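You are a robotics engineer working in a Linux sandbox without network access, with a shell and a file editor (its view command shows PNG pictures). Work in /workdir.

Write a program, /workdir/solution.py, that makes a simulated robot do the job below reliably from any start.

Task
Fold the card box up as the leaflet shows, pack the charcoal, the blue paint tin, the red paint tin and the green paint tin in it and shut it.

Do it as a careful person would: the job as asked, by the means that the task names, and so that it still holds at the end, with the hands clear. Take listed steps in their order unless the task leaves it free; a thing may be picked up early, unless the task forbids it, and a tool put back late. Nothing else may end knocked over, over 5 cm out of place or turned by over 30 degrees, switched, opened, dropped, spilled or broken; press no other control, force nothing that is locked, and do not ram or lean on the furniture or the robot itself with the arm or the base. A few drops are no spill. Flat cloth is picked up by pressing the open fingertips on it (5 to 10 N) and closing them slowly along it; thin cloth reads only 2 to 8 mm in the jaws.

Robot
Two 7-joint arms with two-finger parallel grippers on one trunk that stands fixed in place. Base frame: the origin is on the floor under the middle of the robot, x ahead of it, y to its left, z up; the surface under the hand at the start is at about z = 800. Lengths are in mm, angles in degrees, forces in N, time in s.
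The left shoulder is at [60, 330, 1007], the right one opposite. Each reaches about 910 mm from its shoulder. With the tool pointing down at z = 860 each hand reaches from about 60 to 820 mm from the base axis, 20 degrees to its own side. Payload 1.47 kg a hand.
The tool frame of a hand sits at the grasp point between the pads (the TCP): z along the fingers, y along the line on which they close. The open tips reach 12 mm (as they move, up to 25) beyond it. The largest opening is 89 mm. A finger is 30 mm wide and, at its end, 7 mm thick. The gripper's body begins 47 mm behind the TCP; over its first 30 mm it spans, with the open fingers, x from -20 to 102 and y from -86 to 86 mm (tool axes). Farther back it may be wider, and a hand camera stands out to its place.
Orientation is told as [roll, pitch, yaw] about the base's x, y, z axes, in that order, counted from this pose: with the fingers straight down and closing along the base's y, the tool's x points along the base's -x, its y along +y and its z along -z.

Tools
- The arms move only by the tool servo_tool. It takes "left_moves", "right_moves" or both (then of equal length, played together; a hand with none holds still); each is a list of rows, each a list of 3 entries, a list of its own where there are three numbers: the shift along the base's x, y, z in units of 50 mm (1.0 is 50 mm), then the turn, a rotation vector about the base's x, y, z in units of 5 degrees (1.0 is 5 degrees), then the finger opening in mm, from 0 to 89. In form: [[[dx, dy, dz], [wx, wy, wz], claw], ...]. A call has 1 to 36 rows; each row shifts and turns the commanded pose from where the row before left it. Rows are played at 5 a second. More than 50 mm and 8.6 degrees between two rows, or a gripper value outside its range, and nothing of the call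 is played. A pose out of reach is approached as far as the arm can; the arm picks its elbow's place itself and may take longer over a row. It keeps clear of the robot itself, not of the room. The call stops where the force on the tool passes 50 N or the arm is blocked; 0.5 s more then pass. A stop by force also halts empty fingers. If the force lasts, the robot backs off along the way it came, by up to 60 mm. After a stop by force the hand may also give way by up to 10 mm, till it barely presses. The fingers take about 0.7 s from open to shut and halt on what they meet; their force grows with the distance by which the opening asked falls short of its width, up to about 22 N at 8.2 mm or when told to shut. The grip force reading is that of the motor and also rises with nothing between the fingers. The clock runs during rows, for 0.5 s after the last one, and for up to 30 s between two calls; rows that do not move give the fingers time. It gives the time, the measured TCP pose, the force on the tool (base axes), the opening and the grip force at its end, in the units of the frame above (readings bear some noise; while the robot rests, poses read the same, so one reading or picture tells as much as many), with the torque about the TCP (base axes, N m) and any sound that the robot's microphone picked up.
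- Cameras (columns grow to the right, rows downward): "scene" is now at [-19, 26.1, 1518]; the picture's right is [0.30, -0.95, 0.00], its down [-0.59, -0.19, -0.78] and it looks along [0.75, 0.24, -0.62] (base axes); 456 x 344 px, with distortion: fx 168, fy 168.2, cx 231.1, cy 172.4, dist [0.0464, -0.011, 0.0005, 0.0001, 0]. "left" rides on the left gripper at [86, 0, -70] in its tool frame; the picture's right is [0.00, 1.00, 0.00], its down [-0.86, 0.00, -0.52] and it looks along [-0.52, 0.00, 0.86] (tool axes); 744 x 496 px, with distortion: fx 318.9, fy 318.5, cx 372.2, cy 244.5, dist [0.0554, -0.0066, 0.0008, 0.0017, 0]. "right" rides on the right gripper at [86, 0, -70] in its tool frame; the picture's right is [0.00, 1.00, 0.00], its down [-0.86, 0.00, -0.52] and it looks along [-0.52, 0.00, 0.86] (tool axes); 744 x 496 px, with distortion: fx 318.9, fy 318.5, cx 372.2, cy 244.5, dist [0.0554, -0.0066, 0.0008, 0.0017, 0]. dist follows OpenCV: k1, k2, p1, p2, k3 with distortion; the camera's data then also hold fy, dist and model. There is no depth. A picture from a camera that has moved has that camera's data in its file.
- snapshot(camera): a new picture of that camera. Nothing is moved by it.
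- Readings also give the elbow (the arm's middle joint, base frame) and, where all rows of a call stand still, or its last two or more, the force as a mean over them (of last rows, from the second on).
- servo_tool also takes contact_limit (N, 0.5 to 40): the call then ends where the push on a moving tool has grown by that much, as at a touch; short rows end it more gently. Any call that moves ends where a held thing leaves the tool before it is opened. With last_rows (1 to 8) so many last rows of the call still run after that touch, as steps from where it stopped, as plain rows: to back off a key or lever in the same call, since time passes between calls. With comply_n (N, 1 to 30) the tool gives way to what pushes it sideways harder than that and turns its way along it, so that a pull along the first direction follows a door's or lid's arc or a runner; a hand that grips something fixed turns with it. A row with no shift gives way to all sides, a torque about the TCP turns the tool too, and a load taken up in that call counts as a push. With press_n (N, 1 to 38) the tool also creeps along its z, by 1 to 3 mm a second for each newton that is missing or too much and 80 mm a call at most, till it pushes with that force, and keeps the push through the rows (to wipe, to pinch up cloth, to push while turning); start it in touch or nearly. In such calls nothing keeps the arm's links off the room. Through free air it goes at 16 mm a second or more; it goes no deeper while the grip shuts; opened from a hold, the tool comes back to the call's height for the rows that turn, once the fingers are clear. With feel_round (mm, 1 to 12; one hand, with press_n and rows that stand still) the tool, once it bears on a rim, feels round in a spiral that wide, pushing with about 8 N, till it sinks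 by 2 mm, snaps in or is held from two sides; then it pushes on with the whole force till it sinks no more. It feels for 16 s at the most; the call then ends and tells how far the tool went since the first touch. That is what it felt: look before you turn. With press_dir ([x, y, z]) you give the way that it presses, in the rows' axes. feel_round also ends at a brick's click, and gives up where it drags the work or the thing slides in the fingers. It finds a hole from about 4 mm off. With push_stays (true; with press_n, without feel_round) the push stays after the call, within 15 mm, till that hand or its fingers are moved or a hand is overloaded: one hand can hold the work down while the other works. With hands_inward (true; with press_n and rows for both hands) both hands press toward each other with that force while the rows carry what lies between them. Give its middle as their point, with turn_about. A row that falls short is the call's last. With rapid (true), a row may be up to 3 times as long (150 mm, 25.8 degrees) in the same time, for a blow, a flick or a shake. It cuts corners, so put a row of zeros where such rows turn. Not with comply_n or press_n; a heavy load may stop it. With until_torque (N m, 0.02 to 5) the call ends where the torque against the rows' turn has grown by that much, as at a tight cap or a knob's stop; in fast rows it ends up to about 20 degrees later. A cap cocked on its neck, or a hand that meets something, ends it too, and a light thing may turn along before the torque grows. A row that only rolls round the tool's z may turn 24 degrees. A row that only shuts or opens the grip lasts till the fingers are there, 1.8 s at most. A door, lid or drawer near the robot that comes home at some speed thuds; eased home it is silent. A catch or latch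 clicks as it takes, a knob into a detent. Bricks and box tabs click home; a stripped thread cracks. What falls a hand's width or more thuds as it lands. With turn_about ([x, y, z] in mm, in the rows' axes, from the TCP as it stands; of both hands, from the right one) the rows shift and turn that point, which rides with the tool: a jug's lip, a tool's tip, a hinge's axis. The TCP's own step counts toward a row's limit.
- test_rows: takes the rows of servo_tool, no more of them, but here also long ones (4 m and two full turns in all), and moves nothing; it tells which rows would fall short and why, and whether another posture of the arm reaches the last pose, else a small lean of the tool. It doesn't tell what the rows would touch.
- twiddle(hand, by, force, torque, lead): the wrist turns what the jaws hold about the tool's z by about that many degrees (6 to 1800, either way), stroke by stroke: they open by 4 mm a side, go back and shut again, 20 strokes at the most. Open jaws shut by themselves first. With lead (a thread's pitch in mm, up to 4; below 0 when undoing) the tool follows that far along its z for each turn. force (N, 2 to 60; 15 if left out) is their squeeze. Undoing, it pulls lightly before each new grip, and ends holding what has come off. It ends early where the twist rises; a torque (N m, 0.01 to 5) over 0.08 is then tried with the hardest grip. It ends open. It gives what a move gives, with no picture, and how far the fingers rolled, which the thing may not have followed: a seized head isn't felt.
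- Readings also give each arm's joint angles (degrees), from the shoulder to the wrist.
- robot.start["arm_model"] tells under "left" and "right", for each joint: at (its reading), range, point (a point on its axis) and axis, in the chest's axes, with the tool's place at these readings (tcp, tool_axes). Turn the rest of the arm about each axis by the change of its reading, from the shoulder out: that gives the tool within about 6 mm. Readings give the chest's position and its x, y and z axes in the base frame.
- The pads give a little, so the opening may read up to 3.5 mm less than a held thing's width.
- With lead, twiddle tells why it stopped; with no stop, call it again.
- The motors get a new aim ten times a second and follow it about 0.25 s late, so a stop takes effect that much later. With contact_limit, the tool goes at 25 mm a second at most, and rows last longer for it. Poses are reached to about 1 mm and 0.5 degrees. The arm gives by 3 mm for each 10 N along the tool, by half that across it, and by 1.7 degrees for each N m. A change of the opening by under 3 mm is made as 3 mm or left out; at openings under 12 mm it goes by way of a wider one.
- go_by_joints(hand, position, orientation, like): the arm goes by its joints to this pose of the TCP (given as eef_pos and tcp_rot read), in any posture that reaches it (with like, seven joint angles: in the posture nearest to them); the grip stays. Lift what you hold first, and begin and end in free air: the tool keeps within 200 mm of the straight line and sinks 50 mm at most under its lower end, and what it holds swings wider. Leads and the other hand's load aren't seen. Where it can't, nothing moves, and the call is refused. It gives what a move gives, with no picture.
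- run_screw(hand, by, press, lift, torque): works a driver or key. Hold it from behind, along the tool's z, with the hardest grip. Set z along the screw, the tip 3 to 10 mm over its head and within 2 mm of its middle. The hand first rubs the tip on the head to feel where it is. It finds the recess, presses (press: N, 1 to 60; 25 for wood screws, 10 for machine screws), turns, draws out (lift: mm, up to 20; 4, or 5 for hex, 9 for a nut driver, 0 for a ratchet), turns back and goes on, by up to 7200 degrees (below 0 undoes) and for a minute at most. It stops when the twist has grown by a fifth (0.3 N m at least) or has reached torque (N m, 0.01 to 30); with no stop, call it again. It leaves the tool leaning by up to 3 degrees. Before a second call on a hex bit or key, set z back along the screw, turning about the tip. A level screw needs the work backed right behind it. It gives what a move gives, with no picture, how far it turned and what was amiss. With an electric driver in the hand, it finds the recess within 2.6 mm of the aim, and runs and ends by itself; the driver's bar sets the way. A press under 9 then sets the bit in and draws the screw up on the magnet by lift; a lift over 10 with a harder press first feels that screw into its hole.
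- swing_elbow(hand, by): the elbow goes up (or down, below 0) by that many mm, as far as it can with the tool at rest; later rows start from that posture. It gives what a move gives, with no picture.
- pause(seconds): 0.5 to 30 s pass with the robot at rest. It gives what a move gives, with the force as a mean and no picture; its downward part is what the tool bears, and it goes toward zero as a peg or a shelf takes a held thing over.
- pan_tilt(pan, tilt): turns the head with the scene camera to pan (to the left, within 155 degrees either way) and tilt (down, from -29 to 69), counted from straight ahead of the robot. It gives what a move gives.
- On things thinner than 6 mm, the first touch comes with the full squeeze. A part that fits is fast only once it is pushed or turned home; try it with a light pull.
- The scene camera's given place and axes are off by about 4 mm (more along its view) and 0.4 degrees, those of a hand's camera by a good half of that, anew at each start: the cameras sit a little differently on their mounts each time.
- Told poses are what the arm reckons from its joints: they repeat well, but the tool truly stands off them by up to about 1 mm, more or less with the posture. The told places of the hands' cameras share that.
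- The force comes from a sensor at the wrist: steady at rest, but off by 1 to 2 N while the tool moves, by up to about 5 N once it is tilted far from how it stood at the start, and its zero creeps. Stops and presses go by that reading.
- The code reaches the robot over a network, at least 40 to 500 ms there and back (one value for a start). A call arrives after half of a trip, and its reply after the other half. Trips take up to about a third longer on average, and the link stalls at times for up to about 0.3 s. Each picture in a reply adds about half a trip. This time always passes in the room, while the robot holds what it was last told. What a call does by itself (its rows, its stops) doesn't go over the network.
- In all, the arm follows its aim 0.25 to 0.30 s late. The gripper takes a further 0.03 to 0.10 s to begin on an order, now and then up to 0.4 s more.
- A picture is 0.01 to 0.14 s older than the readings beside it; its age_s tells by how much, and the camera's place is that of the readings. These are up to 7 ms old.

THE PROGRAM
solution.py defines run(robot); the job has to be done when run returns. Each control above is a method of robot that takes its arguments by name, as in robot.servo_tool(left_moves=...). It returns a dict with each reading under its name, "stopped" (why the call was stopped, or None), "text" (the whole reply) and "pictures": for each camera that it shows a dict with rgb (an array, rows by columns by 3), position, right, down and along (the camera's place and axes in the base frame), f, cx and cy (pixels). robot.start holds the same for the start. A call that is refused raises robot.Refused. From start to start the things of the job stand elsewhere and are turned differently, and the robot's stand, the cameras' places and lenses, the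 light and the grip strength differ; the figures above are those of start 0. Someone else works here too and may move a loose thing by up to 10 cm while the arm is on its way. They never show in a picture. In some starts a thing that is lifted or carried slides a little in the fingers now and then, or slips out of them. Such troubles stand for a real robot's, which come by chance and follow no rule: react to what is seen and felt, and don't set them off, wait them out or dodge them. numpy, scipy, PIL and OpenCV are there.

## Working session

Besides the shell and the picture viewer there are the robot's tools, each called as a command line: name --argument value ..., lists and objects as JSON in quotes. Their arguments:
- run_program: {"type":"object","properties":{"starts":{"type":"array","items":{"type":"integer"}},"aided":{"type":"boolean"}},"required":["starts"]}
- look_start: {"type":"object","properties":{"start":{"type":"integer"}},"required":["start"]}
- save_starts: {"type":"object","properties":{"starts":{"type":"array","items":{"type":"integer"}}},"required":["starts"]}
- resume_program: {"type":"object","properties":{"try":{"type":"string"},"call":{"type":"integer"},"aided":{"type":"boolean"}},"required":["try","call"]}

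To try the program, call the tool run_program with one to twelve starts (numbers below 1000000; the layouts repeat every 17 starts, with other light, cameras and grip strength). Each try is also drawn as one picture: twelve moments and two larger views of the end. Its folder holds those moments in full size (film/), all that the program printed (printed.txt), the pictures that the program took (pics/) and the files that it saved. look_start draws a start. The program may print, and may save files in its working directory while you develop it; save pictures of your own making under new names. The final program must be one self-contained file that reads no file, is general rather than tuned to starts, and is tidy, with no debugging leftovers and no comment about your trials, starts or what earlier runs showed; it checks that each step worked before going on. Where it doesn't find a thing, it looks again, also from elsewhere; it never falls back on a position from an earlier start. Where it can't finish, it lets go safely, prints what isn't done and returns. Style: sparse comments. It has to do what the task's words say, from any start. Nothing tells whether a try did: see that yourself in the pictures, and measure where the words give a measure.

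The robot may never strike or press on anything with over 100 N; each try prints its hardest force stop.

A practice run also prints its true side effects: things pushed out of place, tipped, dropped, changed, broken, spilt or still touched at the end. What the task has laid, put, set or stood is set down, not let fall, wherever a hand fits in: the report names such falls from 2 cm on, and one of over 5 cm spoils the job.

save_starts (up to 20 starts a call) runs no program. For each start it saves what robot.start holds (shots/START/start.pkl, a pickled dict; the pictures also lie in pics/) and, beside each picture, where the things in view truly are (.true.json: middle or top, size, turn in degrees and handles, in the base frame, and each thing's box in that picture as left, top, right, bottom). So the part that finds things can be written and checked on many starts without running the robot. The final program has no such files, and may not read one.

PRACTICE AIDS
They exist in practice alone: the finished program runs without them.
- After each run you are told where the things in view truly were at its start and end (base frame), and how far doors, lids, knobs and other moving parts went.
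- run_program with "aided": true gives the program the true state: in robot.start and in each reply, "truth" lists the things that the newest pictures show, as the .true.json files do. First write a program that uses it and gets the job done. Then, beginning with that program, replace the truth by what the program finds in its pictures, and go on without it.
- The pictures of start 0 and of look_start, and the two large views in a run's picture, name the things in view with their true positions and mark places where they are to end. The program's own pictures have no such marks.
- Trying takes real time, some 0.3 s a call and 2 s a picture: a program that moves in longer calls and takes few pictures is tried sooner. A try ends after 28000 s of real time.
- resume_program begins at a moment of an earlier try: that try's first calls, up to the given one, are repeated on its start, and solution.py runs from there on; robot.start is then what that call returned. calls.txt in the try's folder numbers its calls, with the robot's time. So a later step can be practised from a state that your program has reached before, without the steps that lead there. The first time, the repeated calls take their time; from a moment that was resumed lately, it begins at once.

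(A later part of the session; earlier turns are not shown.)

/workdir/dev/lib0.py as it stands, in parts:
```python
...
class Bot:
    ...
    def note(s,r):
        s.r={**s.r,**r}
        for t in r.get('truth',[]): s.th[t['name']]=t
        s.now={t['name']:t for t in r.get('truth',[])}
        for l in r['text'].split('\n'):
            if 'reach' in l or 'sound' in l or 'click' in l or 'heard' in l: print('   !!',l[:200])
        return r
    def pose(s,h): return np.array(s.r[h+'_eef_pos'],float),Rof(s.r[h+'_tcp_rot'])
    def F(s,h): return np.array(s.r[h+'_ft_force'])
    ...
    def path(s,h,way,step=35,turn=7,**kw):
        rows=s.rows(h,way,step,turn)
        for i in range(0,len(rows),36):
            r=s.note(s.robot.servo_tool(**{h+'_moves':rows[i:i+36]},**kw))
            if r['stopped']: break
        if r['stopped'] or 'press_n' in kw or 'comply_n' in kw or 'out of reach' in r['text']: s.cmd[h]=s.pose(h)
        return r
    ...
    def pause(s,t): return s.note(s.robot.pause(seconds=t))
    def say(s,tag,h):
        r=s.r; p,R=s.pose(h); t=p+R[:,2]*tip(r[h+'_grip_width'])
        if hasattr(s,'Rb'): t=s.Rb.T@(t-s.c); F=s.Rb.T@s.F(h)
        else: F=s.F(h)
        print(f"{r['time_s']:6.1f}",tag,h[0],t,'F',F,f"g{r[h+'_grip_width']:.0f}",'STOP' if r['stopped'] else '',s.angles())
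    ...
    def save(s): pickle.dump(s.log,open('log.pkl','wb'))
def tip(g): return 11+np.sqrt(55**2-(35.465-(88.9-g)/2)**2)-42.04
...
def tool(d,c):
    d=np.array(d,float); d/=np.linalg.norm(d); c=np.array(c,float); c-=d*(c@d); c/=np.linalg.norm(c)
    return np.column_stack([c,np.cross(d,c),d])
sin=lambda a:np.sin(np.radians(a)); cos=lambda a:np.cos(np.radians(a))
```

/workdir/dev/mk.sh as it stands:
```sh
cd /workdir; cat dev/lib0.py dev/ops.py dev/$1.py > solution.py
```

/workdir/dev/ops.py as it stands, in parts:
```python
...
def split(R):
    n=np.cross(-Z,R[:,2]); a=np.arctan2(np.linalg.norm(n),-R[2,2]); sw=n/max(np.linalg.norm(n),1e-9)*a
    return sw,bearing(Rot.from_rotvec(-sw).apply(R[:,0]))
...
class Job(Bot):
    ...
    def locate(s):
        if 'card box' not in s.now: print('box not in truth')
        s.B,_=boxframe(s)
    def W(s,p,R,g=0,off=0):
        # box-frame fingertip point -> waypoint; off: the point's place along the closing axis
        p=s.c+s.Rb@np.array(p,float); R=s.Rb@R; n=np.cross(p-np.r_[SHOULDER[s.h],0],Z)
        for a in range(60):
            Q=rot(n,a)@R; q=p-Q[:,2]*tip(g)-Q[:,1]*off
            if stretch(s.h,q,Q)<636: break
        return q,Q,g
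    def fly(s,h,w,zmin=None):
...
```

resume_program --try "runs/033_start5" --call 123 --aided true

```text
start 5: the program crashed; ended at 315 s after 6 calls; force stops 0; side effects: paint parcel back is still touched; paint parcel left back ear is still touched; picture: runs/034_start5/film.png
truly, at the start (base frame, mm): card box middle [488.0, 195.0, 801.0], turned -1.0 degrees; charcoal middle [533.0, -293.0, 819.0], turned -12.0 degrees; card box inside top [488.0, 197.0, 803.0], turned -1.0 degrees; blue paint tin middle [551.0, -91.0, 819.0], turned -25.0 degrees; red paint tin middle [602.0, -169.0, 819.0], turned -10.0 degrees; green paint tin middle [519.0, -211.0, 819.0], turned 5.0 degrees; card box left side middle [371.0, 198.0, 801.0], turned to 0.0 degrees (shut 90.0, open 0.0); card box left front ear middle [368.0, 90.0, 801.0], turned to -0.0 degrees (shut 90.0, open 0.0); goods board middle [559.0, -197.0, 804.0], turned -15.0 degrees; card box front wall middle [485.0, 88.0, 801.0], turned to -0.0 degrees (shut 90.0, open 0.0); card box wall top middle [485.0, 59.0, 801.0], turned to -0.0 degrees (shut 90.0, open 0.0); card box left back ear middle [374.0, 305.0, 801.0], turned to 0.0 degrees (shut 90.0, open 0.0); card box inner wall middle [484.0, 31.0, 801.0], turned to -0.0 degrees (shut 90.0, open 0.0); card box back wall middle [491.0, 302.0, 801.0], turned to -0.0 degrees (shut 90.0, open 0.0); card box right side middle [605.0, 192.0, 801.0], turned to 0.0 degrees (shut 90.0, open 0.0); card box right front ear middle [602.0, 85.0, 801.0], turned to -0.0 degrees (shut 90.0, open 0.0)
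truly, at the end (base frame, mm): card box middle [487.0, 191.0, 801.0], turned -2.0 degrees; charcoal middle [533.0, -293.0, 819.0], turned -12.0 degrees; card box inside top [487.0, 193.0, 803.0], turned -2.0 degrees; blue paint tin middle [551.0, -91.0, 819.0], turned -25.0 degrees; red paint tin middle [602.0, -169.0, 819.0], turned -10.0 degrees; green paint tin middle [519.0, -211.0, 819.0], turned 5.0 degrees; box leaflet middle [810.0, 396.0, 933.0], turned -89.0 degrees; card box right side middle [579.0, 188.0, 827.0], turned to 90.3 degrees (shut 90.0, open 0.0); goods board middle [559.0, -197.0, 804.0], turned -15.0 degrees; card box wall top middle [485.0, 113.0, 853.0], turned to 80.9 degrees (shut 90.0, open 0.0); card box back wall middle [491.0, 298.0, 801.0], turned to -0.0 degrees (shut 90.0, open 0.0); card box lid middle [495.0, 400.0, 801.0], turned to 0.0 degrees (shut 90.0, open 0.0); card box front wall middle [484.0, 109.0, 827.0], turned to 89.5 degrees (shut 90.0, open 0.0); card box inner wall middle [485.0, 116.0, 828.0], turned to 98.2 degrees (shut 90.0, open 0.0); dish of linseed oil middle [940.0, 120.0, 811.0], turned 90.0 degrees; card box lid flap middle [498.0, 498.0, 802.0], turned to 0.0 degrees (shut 90.0, open 0.0)
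truly, parts that move: card box left side turns from 90 (shut) to 0 (open) degrees: 0 at the start, 0 to 90.1 on the way, 90.1 at the end; card box left front ear turns from 90 (shut) to 0 (open) degrees: -0 at the start, -0 to 89.6 on the way, 89.6 at the end; card box front wall turns from 90 (shut) to 0 (open) degrees: -0 at the start, -0 to 90.5 on the way, 89.5 at the end; card box wall top turns from 90 (shut) to 0 (open) degrees: -0 at the start, -0 to 80.9 on the way, 80.9 at the end; card box left back ear turns from 90 (shut) to 0 (open) degrees: 0 at the start, 0 to 87.3 on the way, 87.3 at the end; card box inner wall turns from 90 (shut) to 0 (open) degrees: -0 at the start, -0 to 103.9 on the way, 98.2 at the end; card box back wall turns from 90 (shut) to 0 (open) degrees: -0 at the start, -0 to -0 on the way, -0 at the end; card box right side turns from 90 (shut) to 0 (open) degrees: 0 at the start, 0 to 90.3 on the way, 90.3 at the end
   resync left [ -7.5  -1.8 -16.5] [-1.   1.1  0.4]
 314.8 FLY l [257.  143.6 118.6] F [-1.6 -1.   1.4] g89 STOP fw=90 iw=98 lfe=90 rbe=87 rs=90 wt=81 box 487 191 801 -2 t0
Traceback (most recent call last):
  File "solution.py", line 192, in run
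    s.fly(h,(np.array([740,330,900.]),tool([1,0,-0.05],Z),89)); s.snap(h)
    ~~~~~^^^^^^^^^^^^^^^^^^^^^^^^^^^^^^^^^^^^^^^^^^^^^^^^^^^^^
  File "solution.py", line 102, in fly
    if r['stopped'] or 'out of reach' in r['text']: s.say('FLY',h); raise RuntimeError(r['text'][:400])
                                                                    ^^^^^^^^^^^^^^^^^^^^^^^^^^^^^^^^^^^
RuntimeError: time_s: 314.8
left_eef_pos: [737.8, 328.6, 918.8]
left_tcp_rot: [18.8, 88.8, -161.3]
left_ft_force: [-1.6, -0.9, 1.4]
left_torque: [0.01, 0.19, 0.12]
left_grip_width: 88.7
left_gripper_force: 0.0
left_joint angles: [133.8, -77.8, -115.7, 115.0, -10.2, -68.1, -59.5]
left_elbow: [296.2, 506.9, 1047.0]
right_eef_pos: [477.1, -104.8, 1010.4]
right_tcp_rot: [0.4, -0.1, 178.3]
right_ft_force: [-0.1, 0.4
```

```bash
cd /workdir; ls runs/034_start5/pics; python3 -c "
from PIL import Image
import glob
f=sorted(glob.glob('runs/034_start5/pics/*_left.png'))[-1]
Image.open(f).resize((1488,992),Image.LANCZOS).save('dev/a.png')"; tail -7 runs/034_start5/calls.txt
```

```text
162_right.json
162_right.png
168_left.json
168_left.png
123 303.2 s snapshot
124 305.0 s servo_tool
125 308.0 s servo_tool
126 312.2 s servo_tool
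127 313.1 s servo_tool
128 313.2 s snapshot
129 314.8 s servo_tool
```

View /workdir/dev/a.png

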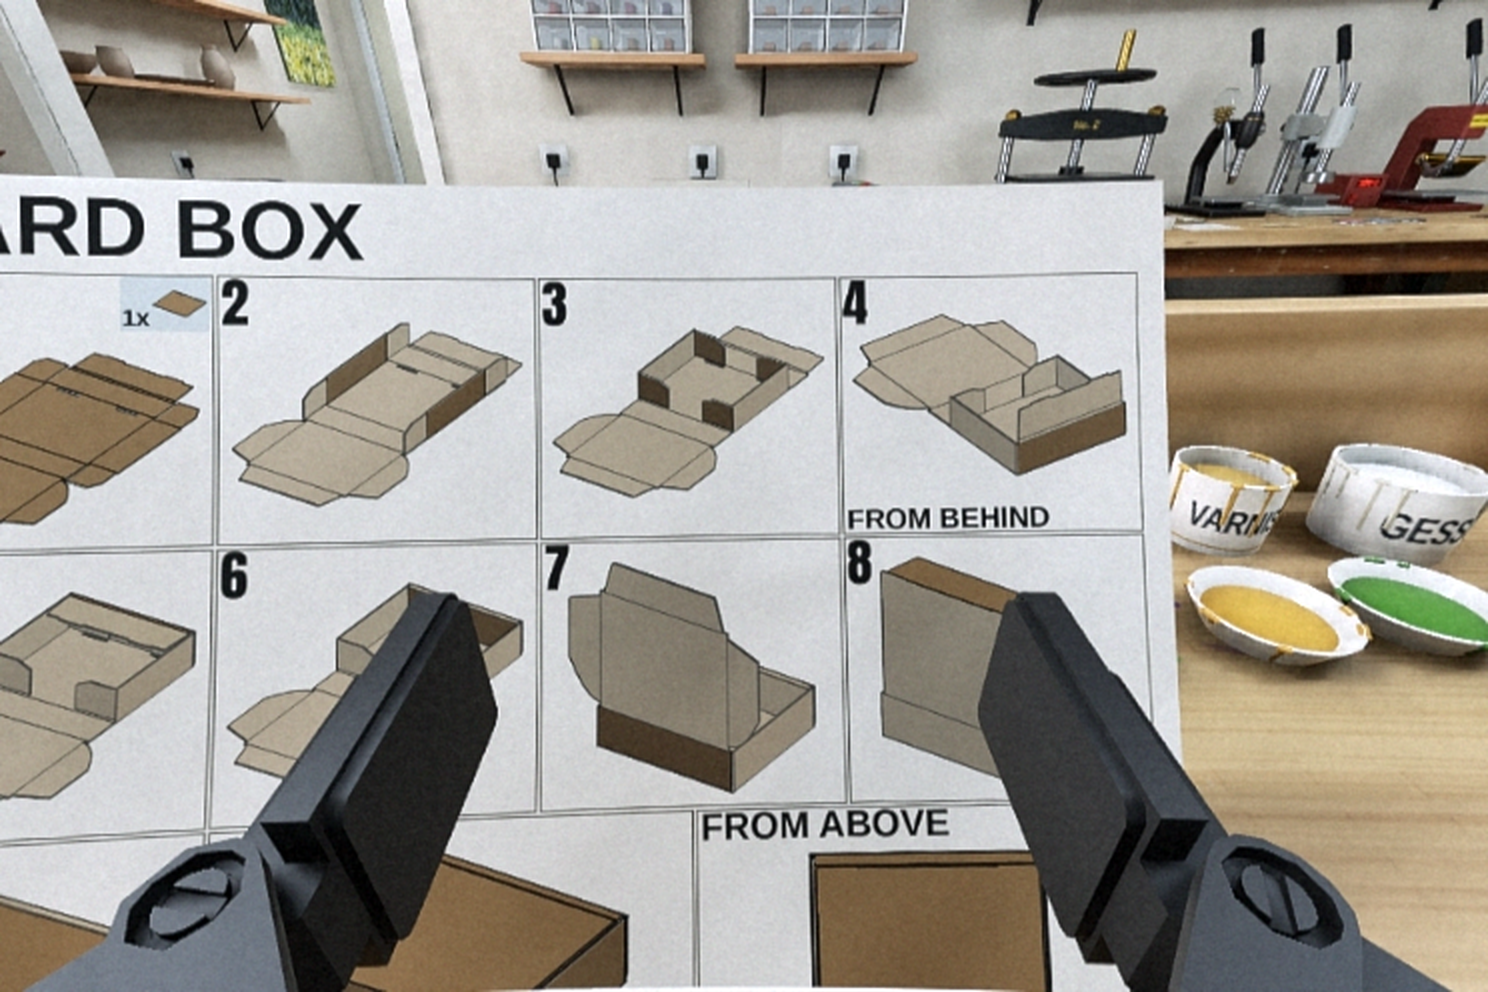

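```bash
cd /workdir; cat >> dev/ops.py <<'E'
    def fold(s,h,hinge,u,L,top,cam,a=36,lean=35,deep=7.5):
        s.h=h; hinge=np.array([*hinge,1.5]); u=np.array(u,float)
        def P(phi,g,z,a0=a):
            R=tool(sin(phi)*u-cos(phi)*Z,cam); k=np.sign(R[:,1]@u)
            return s.W(hinge-a0*u+Z*(1.5+7*max(sin(phi),0)+z),R,g,-k*g/2)
        g0=L+a+10; p0=-np.degrees(3/(L+a))
        s.fly(h,P(p0,g0,90),900)
        s.path(h,[P(p0,g0,20),P(p0,g0,3)],step=25)
        s.path(h,[P(p0,g0,-deep)],step=4); s.say('down',h)
        s.path(h,[P(p0,g,-deep) for g in (g0-5,g0-10,g0-14,g0-17,g0-17)]); s.say(f'catch {s.r[h+"_gripper_force"]}',h)
        b=s.r[h+'_grip_width']-L; print('a',b)
        def Q(t):
            r=np.linspace(0,L,60); pu=r*cos(t)+1.5*sin(t)+b; pz=r*sin(t)-1.5*cos(t)-1.5
            phi=p0
            for i in range(3): phi=min(lean,np.degrees(np.arctan2(pz[-1]-7*max(sin(phi),0),pu[-1]))-np.degrees(np.interp(t,[0,40,70],[0,0,3])/70))
            if t>90: phi=lean
            pz=pz-7*max(sin(phi),0)
            e=pu*cos(phi)+pz*sin(phi); w=pz*cos(phi)-pu*sin(phi)
            return P(phi,max(0,e[w>=min(0,w.max())].max()-np.interp(t,[30,70],[7,1.5])),-deep)
        for t0,t1 in [(0,15),(15,30),(30,60),(60,90),(90,125),(125,top)]:
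            s.path(h,[Q(t) for t in np.linspace(t0,t1,6)[1:]]); s.say(f't{t1} {s.r[h+"_gripper_force"]}',h)
        s.pause(7); s.say('held',h)
        s.path(h,[Q(t) for t in (140,120,100,85)]+[P(lean,80,0),P(20,85,60),P(0,85,100)],step=15); s.say('done',h); s.locate()
E
cat > dev/e6.py <<'E'
def run(robot):
    s=Job(robot); h='left'
    s.fold(h,(87,228),X,41,155,Y)
    s.fold(h,(-87,228),-X,41,155,Y)
    s.fold(h,(0,286),Y,41,155,X)
E
sh dev/mk.sh e6
```

```text
(no output)
```

resume_program --try "runs/034_start5" --call 125 --aided true

```text
start 5: the program ran to its end; ended at 397 s after 36 calls; force stops 0; side effects: none; picture: runs/035_start5/film.png
truly, at the start (base frame, mm): card box middle [488.0, 195.0, 801.0], turned -1.0 degrees; charcoal middle [533.0, -293.0, 819.0], turned -12.0 degrees; card box inside top [488.0, 197.0, 803.0], turned -1.0 degrees; blue paint tin middle [551.0, -91.0, 819.0], turned -25.0 degrees; red paint tin middle [602.0, -169.0, 819.0], turned -10.0 degrees; green paint tin middle [519.0, -211.0, 819.0], turned 5.0 degrees; card box left side middle [371.0, 198.0, 801.0], turned to 0.0 degrees (shut 90.0, open 0.0); card box left front ear middle [368.0, 90.0, 801.0], turned to -0.0 degrees (shut 90.0, open 0.0); goods board middle [559.0, -197.0, 804.0], turned -15.0 degrees; card box front wall middle [485.0, 88.0, 801.0], turned to -0.0 degrees (shut 90.0, open 0.0); card box wall top middle [485.0, 59.0, 801.0], turned to -0.0 degrees (shut 90.0, open 0.0); card box left back ear middle [374.0, 305.0, 801.0], turned to 0.0 degrees (shut 90.0, open 0.0); card box inner wall middle [484.0, 31.0, 801.0], turned to -0.0 degrees (shut 90.0, open 0.0); card box back wall middle [491.0, 302.0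, 801.0], turned to -0.0 degrees (shut 90.0, open 0.0); card box right side middle [605.0, 192.0, 801.0], turned to 0.0 degrees (shut 90.0, open 0.0); card box right front ear middle [602.0, 85.0, 801.0], turned to -0.0 degrees (shut 90.0, open 0.0)
truly, at the end (base frame, mm): card box middle [492.0, 174.0, 802.0], turned -2.0 degrees; charcoal middle [533.0, -293.0, 819.0], turned -12.0 degrees; card box inside top [492.0, 175.0, 803.0], turned -2.0 degrees; blue paint tin middle [551.0, -91.0, 819.0], turned -25.0 degrees; red paint tin middle [602.0, -169.0, 819.0], turned -10.0 degrees; green paint tin middle [519.0, -211.0, 819.0], turned 5.0 degrees; card box lid flap middle [503.0, 479.0, 807.0], turned to 14.2 degrees (shut 90.0, open 0.0); card box lid middle [500.0, 383.0, 801.0], turned to 0.0 degrees (shut 90.0, open 0.0); card box left lid wing middle [394.0, 390.0, 806.0], turned to 12.6 degrees (shut 90.0, open 0.0); card box right lid wing middle [606.0, 382.0, 804.0], turned to 6.2 degrees (shut 90.0, open 0.0); card box back wall middle [496.0, 281.0, 802.0], turned to -0.0 degrees (shut 90.0, open 0.0); goods board middle [559.0, -197.0, 804.0], turned -15.0 degrees; card box wall top middle [490.0, 95.0, 853.0], turned to 80.9 degrees (shut 90.0, open 0.0); card box left back ear middle [432.0, 255.0, 827.0], turned to 87.0 degrees (shut 90.0, open 0.0); card box right back ear middle [558.0, 251.0, 827.0], turned to 86.3 degrees (shut 90.0, open 0.0); card box front wall middle [489.0, 92.0, 827.0], turned to 89.5 degrees (shut 90.0, open 0.0)
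truly, parts that move: card box left side turns from 90 (shut) to 0 (open) degrees: 0 at the start, 0 to 90.1 on the way, 90.1 at the end; card box left front ear turns from 90 (shut) to 0 (open) degrees: -0 at the start, -0 to 89.6 on the way, 89.6 at the end; card box front wall turns from 90 (shut) to 0 (open) degrees: -0 at the start, -0 to 89.5 on the way, 89.5 at the end; card box wall top turns from 90 (shut) to 0 (open) degrees: -0 at the start, -0 to 80.9 on the way, 80.9 at the end; card box left back ear turns from 90 (shut) to 0 (open) degrees: 0 at the start, 0 to 87.3 on the way, 87 at the end; card box inner wall turns from 90 (shut) to 0 (open) degrees: -0 at the start, -0 to 98.2 on the way, 98.2 at the end; card box back wall turns from 90 (shut) to 0 (open) degrees: -0 at the start, -0.1 to -0 on the way, -0 at the end; card box right side turns from 90 (shut) to 0 (open) degrees: 0 at the start, 0 to 90 on the way, 90 at the end
down l [-93.6 228.7   1.9] F [-5.8 -1.8 17.8] g90  fw=90 lbe=87 ls=90 rbe=86 wt=81 box 479 194 802 -1 t0
 344.1 catch 15.3 l [-87.2 229.4   2.3] F [-10.8   0.2  19.9] g74  fw=90 lbe=87 ls=90 rbe=86 wt=81 box 484 193 802 -1 t0
a 32.5
 346.3 t15 9.7 l [-81.9 229.2   5.4] F [-4.8  1.5 11.7] g68  fw=90 lbe=87 llw*=10 ls=90 rbe=86 wt=81 box 490 193 802 -1 t0
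 348.0 t30 11.2 l [-80.3 229.1  10.3] F [-6.1  1.8 14.2] g66  fw=90 lbe=87 llw*=22 ls=90 rbe=86 wt=81 box 491 193 802 -1 t0
 350.1 t60 0.0 l [-76.  229.   14.7] F [-1.   1.1  1.3] g58 STOP fw=90 lbe=87 llw*=13 ls=90 rbe=86 wt=81 box 490 193 802 -2 t0
 351.8 t90 0.1 l [-70.1 228.1  13. ] F [-1.2  1.1  2.3] g47  lbe=87 llw*=13 ls=90 rbe=86 rs=90 wt=81 box 490 193 802 -1 t0
 353.4 t125 0.1 l [-60.8 228.6   5.9] F [-2.   1.3  2.4] g24  lbe=87 llw*=13 ls=90 rbe=86 rs=90 wt=81 box 490 193 802 -1 t0
 355.1 t155 0.0 l [-55.1 228.3   2.3] F [-1.   1.4  3.3] g10  lbe=87 llw*=13 ls=90 rbe=86 rs=90 wt=81 box 490 193 802 -2 t0
 362.8 held l [-55.1 228.3   2.3] F [-1.2  1.4  3.3] g10  lbe=87 llw*=13 ls=90 rbe=86 rs=90 wt=81 box 490 193 802 -2 t0
 366.0 done l [-93.5 227.3 101.9] F [-0.2  0.2 -0.3] g84  fw=90 lbe=87 llw*=13 ls=90 rbe=86 wt=81 box 492 192 802 -2 t0
 373.3 down l [ -0.  295.5   1.1] F [-5.9 -0.7 14.9] g90  fw=90 iw=98 lbe=87 llw*=13 rbe=86 wt=81 box 492 192 802 -2 t0
 375.0 catch 13.1 l [  2.  291.8   2. ] F [-1.6  6.9 14.6] g73  fw=90 iw=98 lbe=87 llw*=13 rbe=86 wt=81 box 493 192 802 -2 t0
a 32.2
 377.2 t15 9.9 l [  1.7 286.7   5.9] F [-0.9  5.  12.6] g68  fw=90 iw=98 lbe=87 llw*=13 lf=11 rbe=86 wt=81 box 493 186 802 -2 t0
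 378.9 t30 9.3 l [  2.3 284.7  11. ] F [-2.2  4.2 14.3] g66  fw=90 iw=98 lbe=87 llw*=13 lf=24 rbe=86 wt=81 box 493 185 802 -2 t0
 380.5 t60 0.0 l [  0.2 276.   12.8] F [1.1 0.3 3.1] g58 STOP fw=90 iw=98 lbe=87 llw*=13 lf=14 rbe=86 wt=81 box 493 181 802 -2 t0
 382.7 t90 0.0 l [  0.2 269.3  13.4] F [-0.6  1.4  3.8] g47  fw=90 iw=98 lbe=87 llw*=13 lf=14 rbe=86 wt=81 box 492 180 802 -2 t0
 384.4 t125 0.0 l [ -0.3 260.3   6.7] F [-0.1  2.2  3.9] g24  fw=90 lbe=87 llw*=13 ls=90 lf=14 rbe=86 wt=81 box 492 180 802 -2 t0
 386.1 t155 0.1 l [ -0.5 254.8   3.1] F [-0.7  1.   4.8] g11  lbe=87 llw*=13 ls=90 lf=14 rbe=86 rs=90 wt=81 box 492 180 802 -2 t0
 393.7 held l [ -0.5 254.8   3. ] F [-0.5  1.   4.8] g11  lbe=87 llw*=13 ls=90 lf=14 rbe=86 rs=90 wt=81 box 492 180 802 -2 t0
 397.1 done l [  0.1 292.5 102. ] F [-0.5  0.5 -0.1] g85  fw=90 iw=98 lbe=87 llw*=13 lf=14 rbe=86 wt=81 box 492 174 802 -2 t0
```

```bash
cd /workdir; head -14 runs/035_start5/printed.txt | cut -c1-150
```

```text
 314.1 down l [ 96.7 227.2   1.3] F [-2.2 -0.9  9.9] g89  lbe=87 rbe=87 rs=90 wt=81 box 486 195 802 -2 t0
 316.3 catch 0.1 l [ 89.5 227.5   1.9] F [0.7 0.5 1.6] g70 STOP lbe=87 rbe=86 rs=90 wt=81 box 481 194 802 -2 t0
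a 29.5
 318.5 t15 8.0 l [ 85.6 227.9   6. ] F [ 3.3 -0.2 10.3] g65  lbe=87 rbe=86 rs=90 wt=81 box 478 194 802 -1 t0
 320.1 t30 8.0 l [ 83.7 228.   11. ] F [ 3.  -0.8 11.3] g63  lbe=87 rbe=86 rs=90 wt=81 box 477 194 802 -1 t0
 321.2 t60 0.1 l [ 78.2 227.5  12. ] F [0.6 0.  2. ] g69 STOP lbe=87 rbe=86 rs=90 wt=81 box 480 194 802 -1 t0
 323.1 t90 0.0 l [ 69.5 228.1  13.6] F [ 0.7 -0.5  3.1] g44  lbe=87 rbe=86 rs=90 wt=81 box 482 194 802 -2 t0
 324.8 t125 0.0 l [ 60.3 228.1   6.9] F [ 0.3 -0.5  3.7] g21  lbe=87 ls=90 rbe=86 rs=90 box 482 194 802 -1 t0
 326.4 t155 0.1 l [ 54.7 228.    3.3] F [-0.5 -0.3  4.4] g10  lbe=87 ls=90 rbe=86 rs=90 wt=81 box 482 194 802 -1 t0
 334.1 held l [ 54.5 228.    3.2] F [-0.4 -0.2  4.4] g10  lbe=87 ls=90 rbe=86 rs=90 wt=81 box 482 194 802 -1 t0
 337.5 done l [ 93.5 228.6 103.2] F [-0.5  0.3 -0.1] g85  lbe=87 rbe=86 rs=90 wt=81 box 479 194 802 -1 t0
 342.5 down l [-93.6 228.7   1.9] F [-5.8 -1.8 17.8] g90  fw=90 lbe=87 ls=90 rbe=86 wt=81 box 479 194 802 -1 t0
 344.1 catch 15.3 l [-87.2 229.4   2.3] F [-10.8   0.2  19.9] g74  fw=90 lbe=87 ls=90 rbe=86 wt=81 box 484 193 802 -1 t0
a 32.5
```

```bash
cd /workdir; python3 - <<'E'
s=open('dev/lib0.py').read()
s=s.replace("        for l in r['text'].split('\\n'):","        if r.get('stopped') and 'touch' not in str(r['stopped']) and 'contact' not in str(r['stopped']): print('   STOPPED:',str(r['stopped'])[:200])\n        for l in r['text'].split('\\n'):")
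open('dev/lib0.py','w').write(s)
s=open('dev/ops.py').read()
s=s.replace("for t0,t1 in [(0,15),(15,30),(30,60),(60,90),(90,125),(125,top)]:\n            s.path(h,[Q(t) for t in np.linspace(t0,t1,6)[1:]])","for t0,t1 in [(0,15),(15,30),(30,40),(40,50),(50,60),(60,90),(90,125),(125,top)]:\n            s.path(h,[Q(t) for t in np.linspace(t0,t1,6)[1:]])")
open('dev/ops.py','w').write(s)
E
cat > dev/e6.py <<'E'
def run(robot):
    s=Job(robot); h='left'
    s.fold(h,(-87,228),-X,41,155,Y,deep=10)
E
sh dev/mk.sh e6
```

```text
(no output)
```

resume_program --try "runs/034_start5" --call 125 --aided true

```text
start 5: the program ran to its end; ended at 342 s after 14 calls; force stops 0; side effects: none; picture: runs/036_start5/film.png
truly, at the start (base frame, mm): card box middle [488.0, 195.0, 801.0], turned -1.0 degrees; charcoal middle [533.0, -293.0, 819.0], turned -12.0 degrees; card box inside top [488.0, 197.0, 803.0], turned -1.0 degrees; blue paint tin middle [551.0, -91.0, 819.0], turned -25.0 degrees; red paint tin middle [602.0, -169.0, 819.0], turned -10.0 degrees; green paint tin middle [519.0, -211.0, 819.0], turned 5.0 degrees; card box left side middle [371.0, 198.0, 801.0], turned to 0.0 degrees (shut 90.0, open 0.0); card box left front ear middle [368.0, 90.0, 801.0], turned to -0.0 degrees (shut 90.0, open 0.0); goods board middle [559.0, -197.0, 804.0], turned -15.0 degrees; card box front wall middle [485.0, 88.0, 801.0], turned to -0.0 degrees (shut 90.0, open 0.0); card box wall top middle [485.0, 59.0, 801.0], turned to -0.0 degrees (shut 90.0, open 0.0); card box left back ear middle [374.0, 305.0, 801.0], turned to 0.0 degrees (shut 90.0, open 0.0); card box inner wall middle [484.0, 31.0, 801.0], turned to -0.0 degrees (shut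 90.0, open 0.0); card box back wall middle [491.0, 302.0, 801.0], turned to -0.0 degrees (shut 90.0, open 0.0); card box right side middle [605.0, 192.0, 801.0], turned to 0.0 degrees (shut 90.0, open 0.0); card box right front ear middle [602.0, 85.0, 801.0], turned to -0.0 degrees (shut 90.0, open 0.0)
truly, at the end (base frame, mm): card box middle [500.0, 194.0, 802.0], turned -4.0 degrees; charcoal middle [533.0, -293.0, 819.0], turned -12.0 degrees; card box inside top [500.0, 195.0, 803.0], turned -4.0 degrees; blue paint tin middle [551.0, -91.0, 819.0], turned -25.0 degrees; red paint tin middle [602.0, -169.0, 819.0], turned -10.0 degrees; green paint tin middle [519.0, -211.0, 819.0], turned 5.0 degrees; card box left lid wing middle [408.0, 413.0, 805.0], turned to 10.8 degrees (shut 90.0, open 0.0); card box lid middle [513.0, 402.0, 801.0], turned to 0.0 degrees (shut 90.0, open 0.0); card box left back ear middle [442.0, 277.0, 827.0], turned to 87.3 degrees (shut 90.0, open 0.0); card box lid flap middle [520.0, 500.0, 802.0], turned to 0.0 degrees (shut 90.0, open 0.0); card box back wall middle [507.0, 301.0, 802.0], turned to -0.0 degrees (shut 90.0, open 0.0); goods board middle [559.0, -197.0, 804.0], turned -15.0 degrees; card box left side middle [408.0, 200.0, 827.0], turned to 90.1 degrees (shut 90.0, open 0.0); card box right back ear middle [568.0, 269.0, 827.0], turned to 86.5 degrees (shut 90.0, open 0.0); card box right lid wing middle [620.0, 399.0, 802.0], turned to 0.0 degrees (shut 90.0, open 0.0); card box wall top middle [494.0, 115.0, 853.0], turned to 80.9 degrees (shut 90.0, open 0.0)
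truly, parts that move: card box left side turns from 90 (shut) to 0 (open) degrees: 0 at the start, 0 to 90.1 on the way, 90.1 at the end; card box left front ear turns from 90 (shut) to 0 (open) degrees: -0 at the start, -0 to 89.6 on the way, 89.6 at the end; card box front wall turns from 90 (shut) to 0 (open) degrees: -0 at the start, -0 to 89.5 on the way, 89.5 at the end; card box wall top turns from 90 (shut) to 0 (open) degrees: -0 at the start, -0 to 80.9 on the way, 80.9 at the end; card box left back ear turns from 90 (shut) to 0 (open) degrees: 0 at the start, 0 to 87.3 on the way, 87.3 at the end; card box inner wall turns from 90 (shut) to 0 (open) degrees: -0 at the start, -0 to 98.2 on the way, 98.2 at the end; card box back wall turns from 90 (shut) to 0 (open) degrees: -0 at the start, -0 to -0 on the way, -0 at the end; card box right side turns from 90 (shut) to 0 (open) degrees: 0 at the start, 0 to 90 on the way, 90 at the end
 314.2 down l [-92.8 229.    2. ] F [-5.7 -2.4 20.6] g89  fw=90 lbe=87 ls=90 rbe=87 wt=81 box 486 195 802 -2 t0
 316.4 catch 12.8 l [-86.4 229.2   2. ] F [-11.    0.5  20.1] g73  fw=90 lbe=87 ls=90 rbe=86 wt=81 box 491 194 802 -3 t0
a 32.2
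 318.6 t15 10.7 l [-80.8 229.2   5.2] F [-4.9  1.1 13.4] g68  fw=90 lbe=87 llw*=10 ls=90 rbe=86 wt=81 box 497 194 802 -3 t0
 320.3 t30 11.0 l [-79.4 229.   10.5] F [-5.7 -0.8 14.1] g67  fw=90 lbe=87 llw*=23 ls=90 rbe=86 wt=81 box 497 194 802 -3 t0
 322.5 t40 9.8 l [-77.8 228.9  13. ] F [-4.4  0.1 13.5] g65  fw=90 lbe=87 llw*=31 ls=90 rbe=86 wt=81 box 497 194 802 -3 t0
 324.7 t50 0.5 l [-77.  228.2  10.6] F [0.2 1.  2.8] g62  fw=90 lbe=87 llw*=11 ls=90 rbe=86 wt=81 box 496 194 802 -3 t0
 326.4 t60 0.5 l [-76.3 229.1  12.4] F [0.4 1.  2.4] g60  fw=90 lbe=87 llw*=11 ls=90 rbe=86 wt=81 box 496 194 802 -3 t0
 328.0 t90 0.1 l [-69.9 229.2  11.8] F [-1.9  0.7  2.2] g47  lbe=87 llw*=11 ls=90 rbe=86 rs=90 wt=81 box 495 195 802 -3 t0
 329.7 t125 0.0 l [-60.2 228.9   5.5] F [-2.1  1.4  2.5] g24  lbe=87 llw*=11 ls=90 rbe=86 rs=90 wt=81 box 496 194 802 -3 t0
 331.4 t155 0.1 l [-54.7 228.7   2. ] F [-2.2  1.6  2.3] g10  lbe=87 llw*=11 ls=90 rbe=86 rs=90 wt=81 box 496 194 802 -3 t0
 339.0 held l [-54.5 228.7   1.8] F [-1.7  1.8  2.7] g10  lbe=87 llw*=11 ls=90 rbe=86 rs=90 wt=81 box 496 194 802 -3 t0
 342.3 done l [-93.9 228.8 104.7] F [-0.4  0.7  0.1] g86  fw=90 lbe=87 llw*=11 ls=90 rbe=86 wt=81 box 500 194 802 -4 t0
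```

View /workdir/runs/036_start5/film.png

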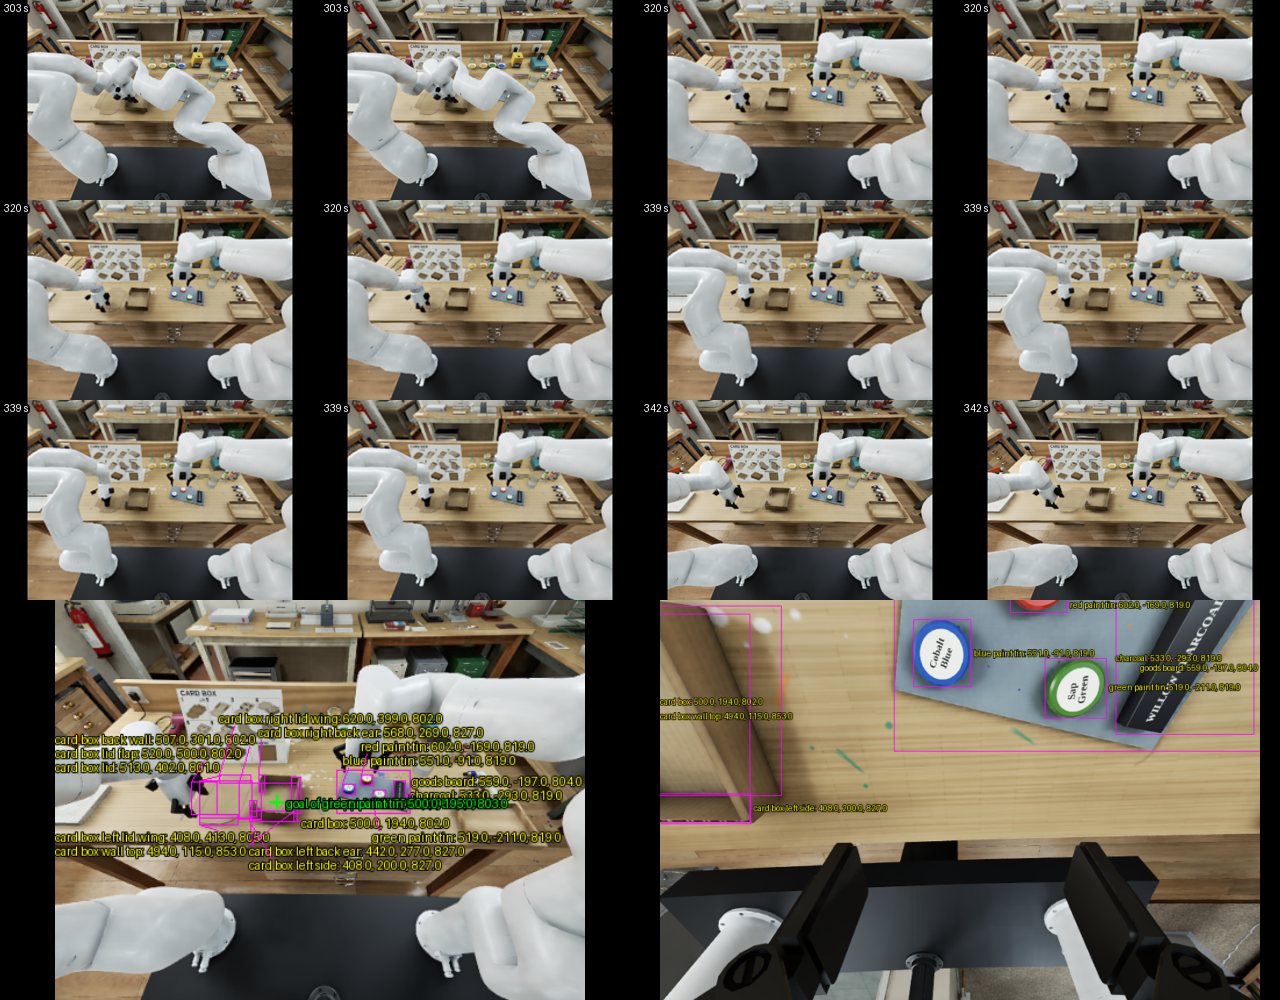

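```bash
cd /workdir; cat > dev/e6.py <<'E'
def run(robot):
    s=Job(robot); s.h=h='left'; u=-X
    for phi,g in [(0,0),(20,0),(35,0),(35,10),(35,60),(20,60),(0,60)]:
        R=tool(sin(phi)*u-cos(phi)*Z,Y); k=np.sign(R[:,1]@u)
        P=lambda z:s.W([-10,228,z],R,g,-k*g/2)
        s.fly(h,P(40)); s.path(h,[P(14)],step=15); s.say('air',h); f0=s.F(h)
        for z in (8,6,4,2,0,-3,-6):
            s.path(h,[P(z)]); p,Rm=s.pose(h); gm=s.r[h+'_grip_width']
            A=s.Rb.T@(p+Rm[:,2]*tip(gm)-Rm[:,1]*k*gm/2-s.c)
            print(phi,g,z,A,gm,s.Rb.T@(s.F(h)-f0),Rot.from_matrix(Rm@s.cmd[h][1].T).as_rotvec(degrees=True))
        s.path(h,[P(40)])
E
sh dev/mk.sh e6
```

```text
(no output)
```

resume_program --try "runs/034_start5" --call 125 --aided true

```text
start 5: the program ran to its end; ended at 378 s after 70 calls; force stops 0; side effects: none; picture: runs/037_start5/film.png
truly, at the start (base frame, mm): card box middle [488.0, 195.0, 801.0], turned -1.0 degrees; charcoal middle [533.0, -293.0, 819.0], turned -12.0 degrees; card box inside top [488.0, 197.0, 803.0], turned -1.0 degrees; blue paint tin middle [551.0, -91.0, 819.0], turned -25.0 degrees; red paint tin middle [602.0, -169.0, 819.0], turned -10.0 degrees; green paint tin middle [519.0, -211.0, 819.0], turned 5.0 degrees; card box left side middle [371.0, 198.0, 801.0], turned to 0.0 degrees (shut 90.0, open 0.0); card box left front ear middle [368.0, 90.0, 801.0], turned to -0.0 degrees (shut 90.0, open 0.0); goods board middle [559.0, -197.0, 804.0], turned -15.0 degrees; card box front wall middle [485.0, 88.0, 801.0], turned to -0.0 degrees (shut 90.0, open 0.0); card box wall top middle [485.0, 59.0, 801.0], turned to -0.0 degrees (shut 90.0, open 0.0); card box left back ear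 middle [374.0, 305.0, 801.0], turned to 0.0 degrees (shut 90.0, open 0.0); card box inner wall middle [484.0, 31.0, 801.0], turned to -0.0 degrees (shut 90.0, open 0.0); card box back wall middle [491.0, 302.0, 801.0], turned to -0.0 degrees (shut 90.0, open 0.0); card box right side middle [605.0, 192.0, 801.0], turned to 0.0 degrees (shut 90.0, open 0.0); card box right front ear middle [602.0, 85.0, 801.0], turned to -0.0 degrees (shut 90.0, open 0.0)
truly, at the end (base frame, mm): card box middle [472.0, 195.0, 802.0], turned -1.0 degrees; charcoal middle [533.0, -293.0, 819.0], turned -12.0 degrees; card box inside top [472.0, 197.0, 803.0], turned -1.0 degrees; blue paint tin middle [551.0, -91.0, 819.0], turned -25.0 degrees; red paint tin middle [602.0, -169.0, 819.0], turned -10.0 degrees; green paint tin middle [519.0, -211.0, 819.0], turned 5.0 degrees; card box lid middle [476.0, 404.0, 801.0], turned to 0.0 degrees (shut 90.0, open 0.0); card box lid flap middle [478.0, 502.0, 802.0], turned to 0.0 degrees (shut 90.0, open 0.0); card box left lid wing middle [369.0, 409.0, 802.0], turned to 0.0 degrees (shut 90.0, open 0.0); card box back wall middle [474.0, 302.0, 802.0], turned to -0.0 degrees (shut 90.0, open 0.0); card box right lid wing middle [583.0, 406.0, 802.0], turned to 0.0 degrees (shut 90.0, open 0.0); card box left back ear middle [411.0, 276.0, 827.0], turned to 87.3 degrees (shut 90.0, open 0.0); card box right back ear middle [537.0, 274.0, 827.0], turned to 86.5 degrees (shut 90.0, open 0.0); goods board middle [559.0, -197.0, 804.0], turned -15.0 degrees; card box left side middle [381.0, 197.0, 827.0], turned to 90.1 degrees (shut 90.0, open 0.0); card box right side middle [564.0, 193.0, 827.0], turned to 90.0 degrees (shut 90.0, open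 0.0)
truly, parts that move: card box left side turns from 90 (shut) to 0 (open) degrees: 0 at the start, 0 to 90.1 on the way, 90.1 at the end; card box left front ear turns from 90 (shut) to 0 (open) degrees: -0 at the start, -0 to 89.6 on the way, 89.6 at the end; card box front wall turns from 90 (shut) to 0 (open) degrees: -0 at the start, -0 to 89.5 on the way, 89.5 at the end; card box wall top turns from 90 (shut) to 0 (open) degrees: -0 at the start, -0 to 80.9 on the way, 80.9 at the end; card box left back ear turns from 90 (shut) to 0 (open) degrees: 0 at the start, 0 to 87.3 on the way, 87.3 at the end; card box inner wall turns from 90 (shut) to 0 (open) degrees: -0 at the start, -0 to 98.2 on the way, 98.2 at the end; card box back wall turns from 90 (shut) to 0 (open) degrees: -0 at the start, -0 to -0 on the way, -0 at the end; card box right side turns from 90 (shut) to 0 (open) degrees: 0 at the start, 0 to 90 on the way, 90 at the end
2   3.7] 0.0 [-5.4 -1.5 16. ] [0.1 0.3 0. ]
35 0 -6 [ -9.6 227.2   3.8] 0.0 [-7.5 -2.6 22. ] [0.1 0.4 0. ]
 341.4 air l [-14.  227.8  17.1] F [-0.7  0.9 -0.4] g10  lbe=87 ls=90 rbe=87 rs=90 wt=81 box 487 195 802 -2 t0
35 10 8 [ -9.9 227.6   8.2] 10.1 [-0.   0.2  0.2] [0.1 0.1 0. ]
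35 10 6 [ -9.9 227.7   6.2] 10.1 [-0.3  0.3  0.3] [0.1 0.1 0. ]
35 10 4 [ -9.2 227.7   5.5] 9.7 [0.6 0.2 2.8] [ 0.1 -0.  -0. ]
35 10 2 [ -8.4 227.6   4.3] 10.1 [1.6 0.6 4.2] [ 0.1 -0.2 -0. ]
35 10 0 [ -8.2 227.6   2.6] 10.1 [2.1 0.3 4.7] [ 0.2 -0.2 -0. ]
35 10 -3 [ -7.  227.8   1.6] 10.1 [3.5 0.  7.2] [ 0.2 -0.4 -0. ]
35 10 -6 [ -6.1 227.5  -1.1] 10.4 [3.6 0.5 8.6] [ 0.2 -0.5 -0. ]
 351.0 air l [-34.3 226.7  31.3] F [-0.8  1.5 -0.2] g60  lbe=87 ls=90 rbe=86 rs=90 wt=81 box 482 195 802 -2 t0
35 60 8 [ -9.7 227.2   8.3] 60.0 [ 0.1  0.  -0.1] [ 0.1 -0.  -0. ]
35 60 6 [ -9.6 227.5   6.4] 60.0 [-0.   0.2  0.2] [ 0.1 -0.  -0. ]
35 60 4 [ -9.  227.3   5.3] 60.0 [ 0.4 -0.1  2.5] [ 0.1 -0.2 -0. ]
35 60 2 [ -8.1 227.5   4.3] 60.4 [1.4 0.1 3.2] [ 0.2 -0.3 -0. ]
35 60 0 [ -8.2 227.4   1.7] 60.8 [ 1.5 -0.   2.7] [ 0.1 -0.3 -0. ]
35 60 -3 [ -7.1 227.3   0. ] 60.8 [ 2.3 -0.   4.9] [ 0.2 -0.5 -0. ]
35 60 -6 [ -7.4 227.2  -2.8] 61.2 [ 2.4 -0.   4.6] [ 0.2 -0.5 -0. ]
 360.5 air l [-38.  227.7  24.5] F [-0.8  0.8 -0.2] g60  lbe=87 ls=90 rbe=86 rs=90 wt=81 box 478 195 802 -1 t0
20 60 8 [-10.5 227.4   8.1] 60.0 [0.2 0.2 0. ] [ 0.   0.1 -0.1]
20 60 6 [ -9.2 227.2   6.5] 60.0 [ 0.3  0.1 -0.2] [ 0.   0.  -0.1]
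20 60 4 [ -9.3 227.2   4.9] 60.0 [-0.   0.1  1.9] [-0.  -0.1 -0.1]
20 60 2 [ -9.  227.2   4.5] 60.4 [1.2 0.  3.6] [-0.  -0.3 -0.1]
20 60 0 [ -7.  227.3   3.4] 60.8 [2.3 0.1 4.8] [-0.  -0.6 -0.1]
20 60 -3 [ -6.8 227.    1.4] 60.8 [2.7 0.2 4.4] [-0.  -0.6  0. ]
20 60 -6 [ -7.1 227.1  -2.3] 61.2 [2.2 0.1 3.6] [-0.  -0.5 -0. ]
 370.0 air l [-39.9 227.6  15. ] F [-0.4  0.5  0.2] g60  lbe=87 ls=90 rbe=86 rs=90 wt=81 box 472 195 802 -1 t0
0 60 8 [ -9.7 227.7   8.8] 60.0 [ 0.3 -0.4 -0.3] [ 0.1 -0.1 -0.1]
0 60 6 [-10.5 227.4   6.3] 60.0 [ 0.1 -0.2 -0.1] [ 0.1 -0.  -0.1]
0 60 4 [-10.4 227.4   4.3] 60.0 [-0.2 -0.3 -0.7] [ 0.1 -0.  -0.1]
0 60 2 [-10.  227.6   3.3] 60.0 [0.6 0.  2.2] [ 0.1 -0.  -0.1]
0 60 0 [ -9.3 227.6   3.2] 60.8 [-1.8 -0.8  6.7] [ 0.   0.  -0.1]
0 60 -3 [ -8.4 227.2   3.2] 61.6 [-3.6 -0.9 11.3] [ 0.   0.2 -0.1]
0 60 -6 [ -7.9 227.2   2.8] 61.9 [-5.9 -1.5 18. ] [ 0.   0.4 -0.1]
   STOPPED: stopped in row 2 (left hand): the held thing left the tool; the commanded pose is now the measured one
```

```bash
cd /workdir; cut -c1-110 runs/037_start5/printed.txt | head -24
```

```text
 312.4 air l [-10.2 227.2  14.5] F [-0.5  0.2  0.1] g0  lbe=87 ls=90 rbe=87 rs=90 wt=81 box 486 195 802 -2 t0
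0 0 8 [ -9.8 227.4   8.1] 0.0 [0.3 0.3 0. ] [ 0.   0.2 -0.1]
0 0 6 [ -9.9 227.4   6.2] 0.0 [-0.   0.2 -0.1] [ 0.   0.2 -0.1]
0 0 4 [-10.  227.4   3.7] 0.0 [ 0.1  0.1 -0.2] [ 0.   0.2 -0.1]
0 0 2 [ -9.7 227.5   3.2] 0.0 [-0.9  0.2  2.6] [ 0.   0.1 -0.1]
0 0 0 [ -9.5 227.5   3.4] 0.0 [-2.9 -0.3  6.8] [-0.1  0.2 -0.1]
0 0 -3 [ -9.4 227.5   3.2] 0.0 [-6.1 -0.9 13.4] [-0.1  0.2 -0.1]
0 0 -6 [ -9.1 227.6   3.1] 0.0 [-8.  -1.4 17.8] [-0.1  0.1 -0.1]
 322.1 air l [ -9.9 227.5  14.3] F [-0.1  0.8 -0.7] g0  lbe=87 ls=90 rbe=87 rs=90 wt=81 box 487 195 802 -2 t0
20 0 8 [ -9.7 228.    8.6] 0.0 [-0.5  0.2  0.3] [-0.1 -0.1  0. ]
20 0 6 [ -9.9 228.    6.4] 0.0 [-0.4  0.3  0.3] [-0.1 -0.1  0. ]
20 0 4 [ -9.9 227.9   4.6] 0.0 [-0.3 -0.   0.8] [-0.1 -0.1  0. ]
20 0 2 [ -9.8 228.    4.2] 0.0 [-1.4 -0.1  4. ] [-0.1 -0.1  0. ]
20 0 0 [ -9.8 227.9   3.8] 0.0 [-3.3 -0.8  8.8] [-0.1  0.  -0. ]
20 0 -3 [ -9.8 227.9   3.5] 0.0 [-5.6 -1.5 14.4] [-0.2  0.   0. ]
20 0 -6 [ -9.7 227.9   3.3] 0.0 [-8.1 -2.1 21.4] [-0.2  0.1 -0. ]
 331.7 air l [-10.4 227.3  13.8] F [-0.3  1.1 -0.4] g0  lbe=87 ls=90 rbe=87 rs=90 wt=81 box 487 195 802 -2 t0
35 0 8 [ -9.6 227.3   8.5] 0.0 [-0.5 -0.   0.2] [0.1 0.1 0. ]
35 0 6 [ -9.7 227.2   6.3] 0.0 [-0.3  0.2  0.1] [0.1 0.1 0. ]
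35 0 4 [ -9.5 227.1   5.3] 0.0 [-1.2 -0.   2.9] [0.1 0.1 0. ]
35 0 2 [ -9.5 227.1   4.9] 0.0 [-2.5 -0.7  6.7] [0.1 0.2 0. ]
35 0 0 [ -9.6 227.3   4.5] 0.0 [-3.3 -0.9  9.1] [0.1 0.2 0. ]
35 0 -3 [ -9.5 227.2   3.7] 0.0 [-5.4 -1.5 16. ] [0.1 0.3 0. ]
35 0 -6 [ -9.6 227.2   3.8] 0.0 [-7.5 -2.6 22. ] [0.1 0.4 0. ]
```

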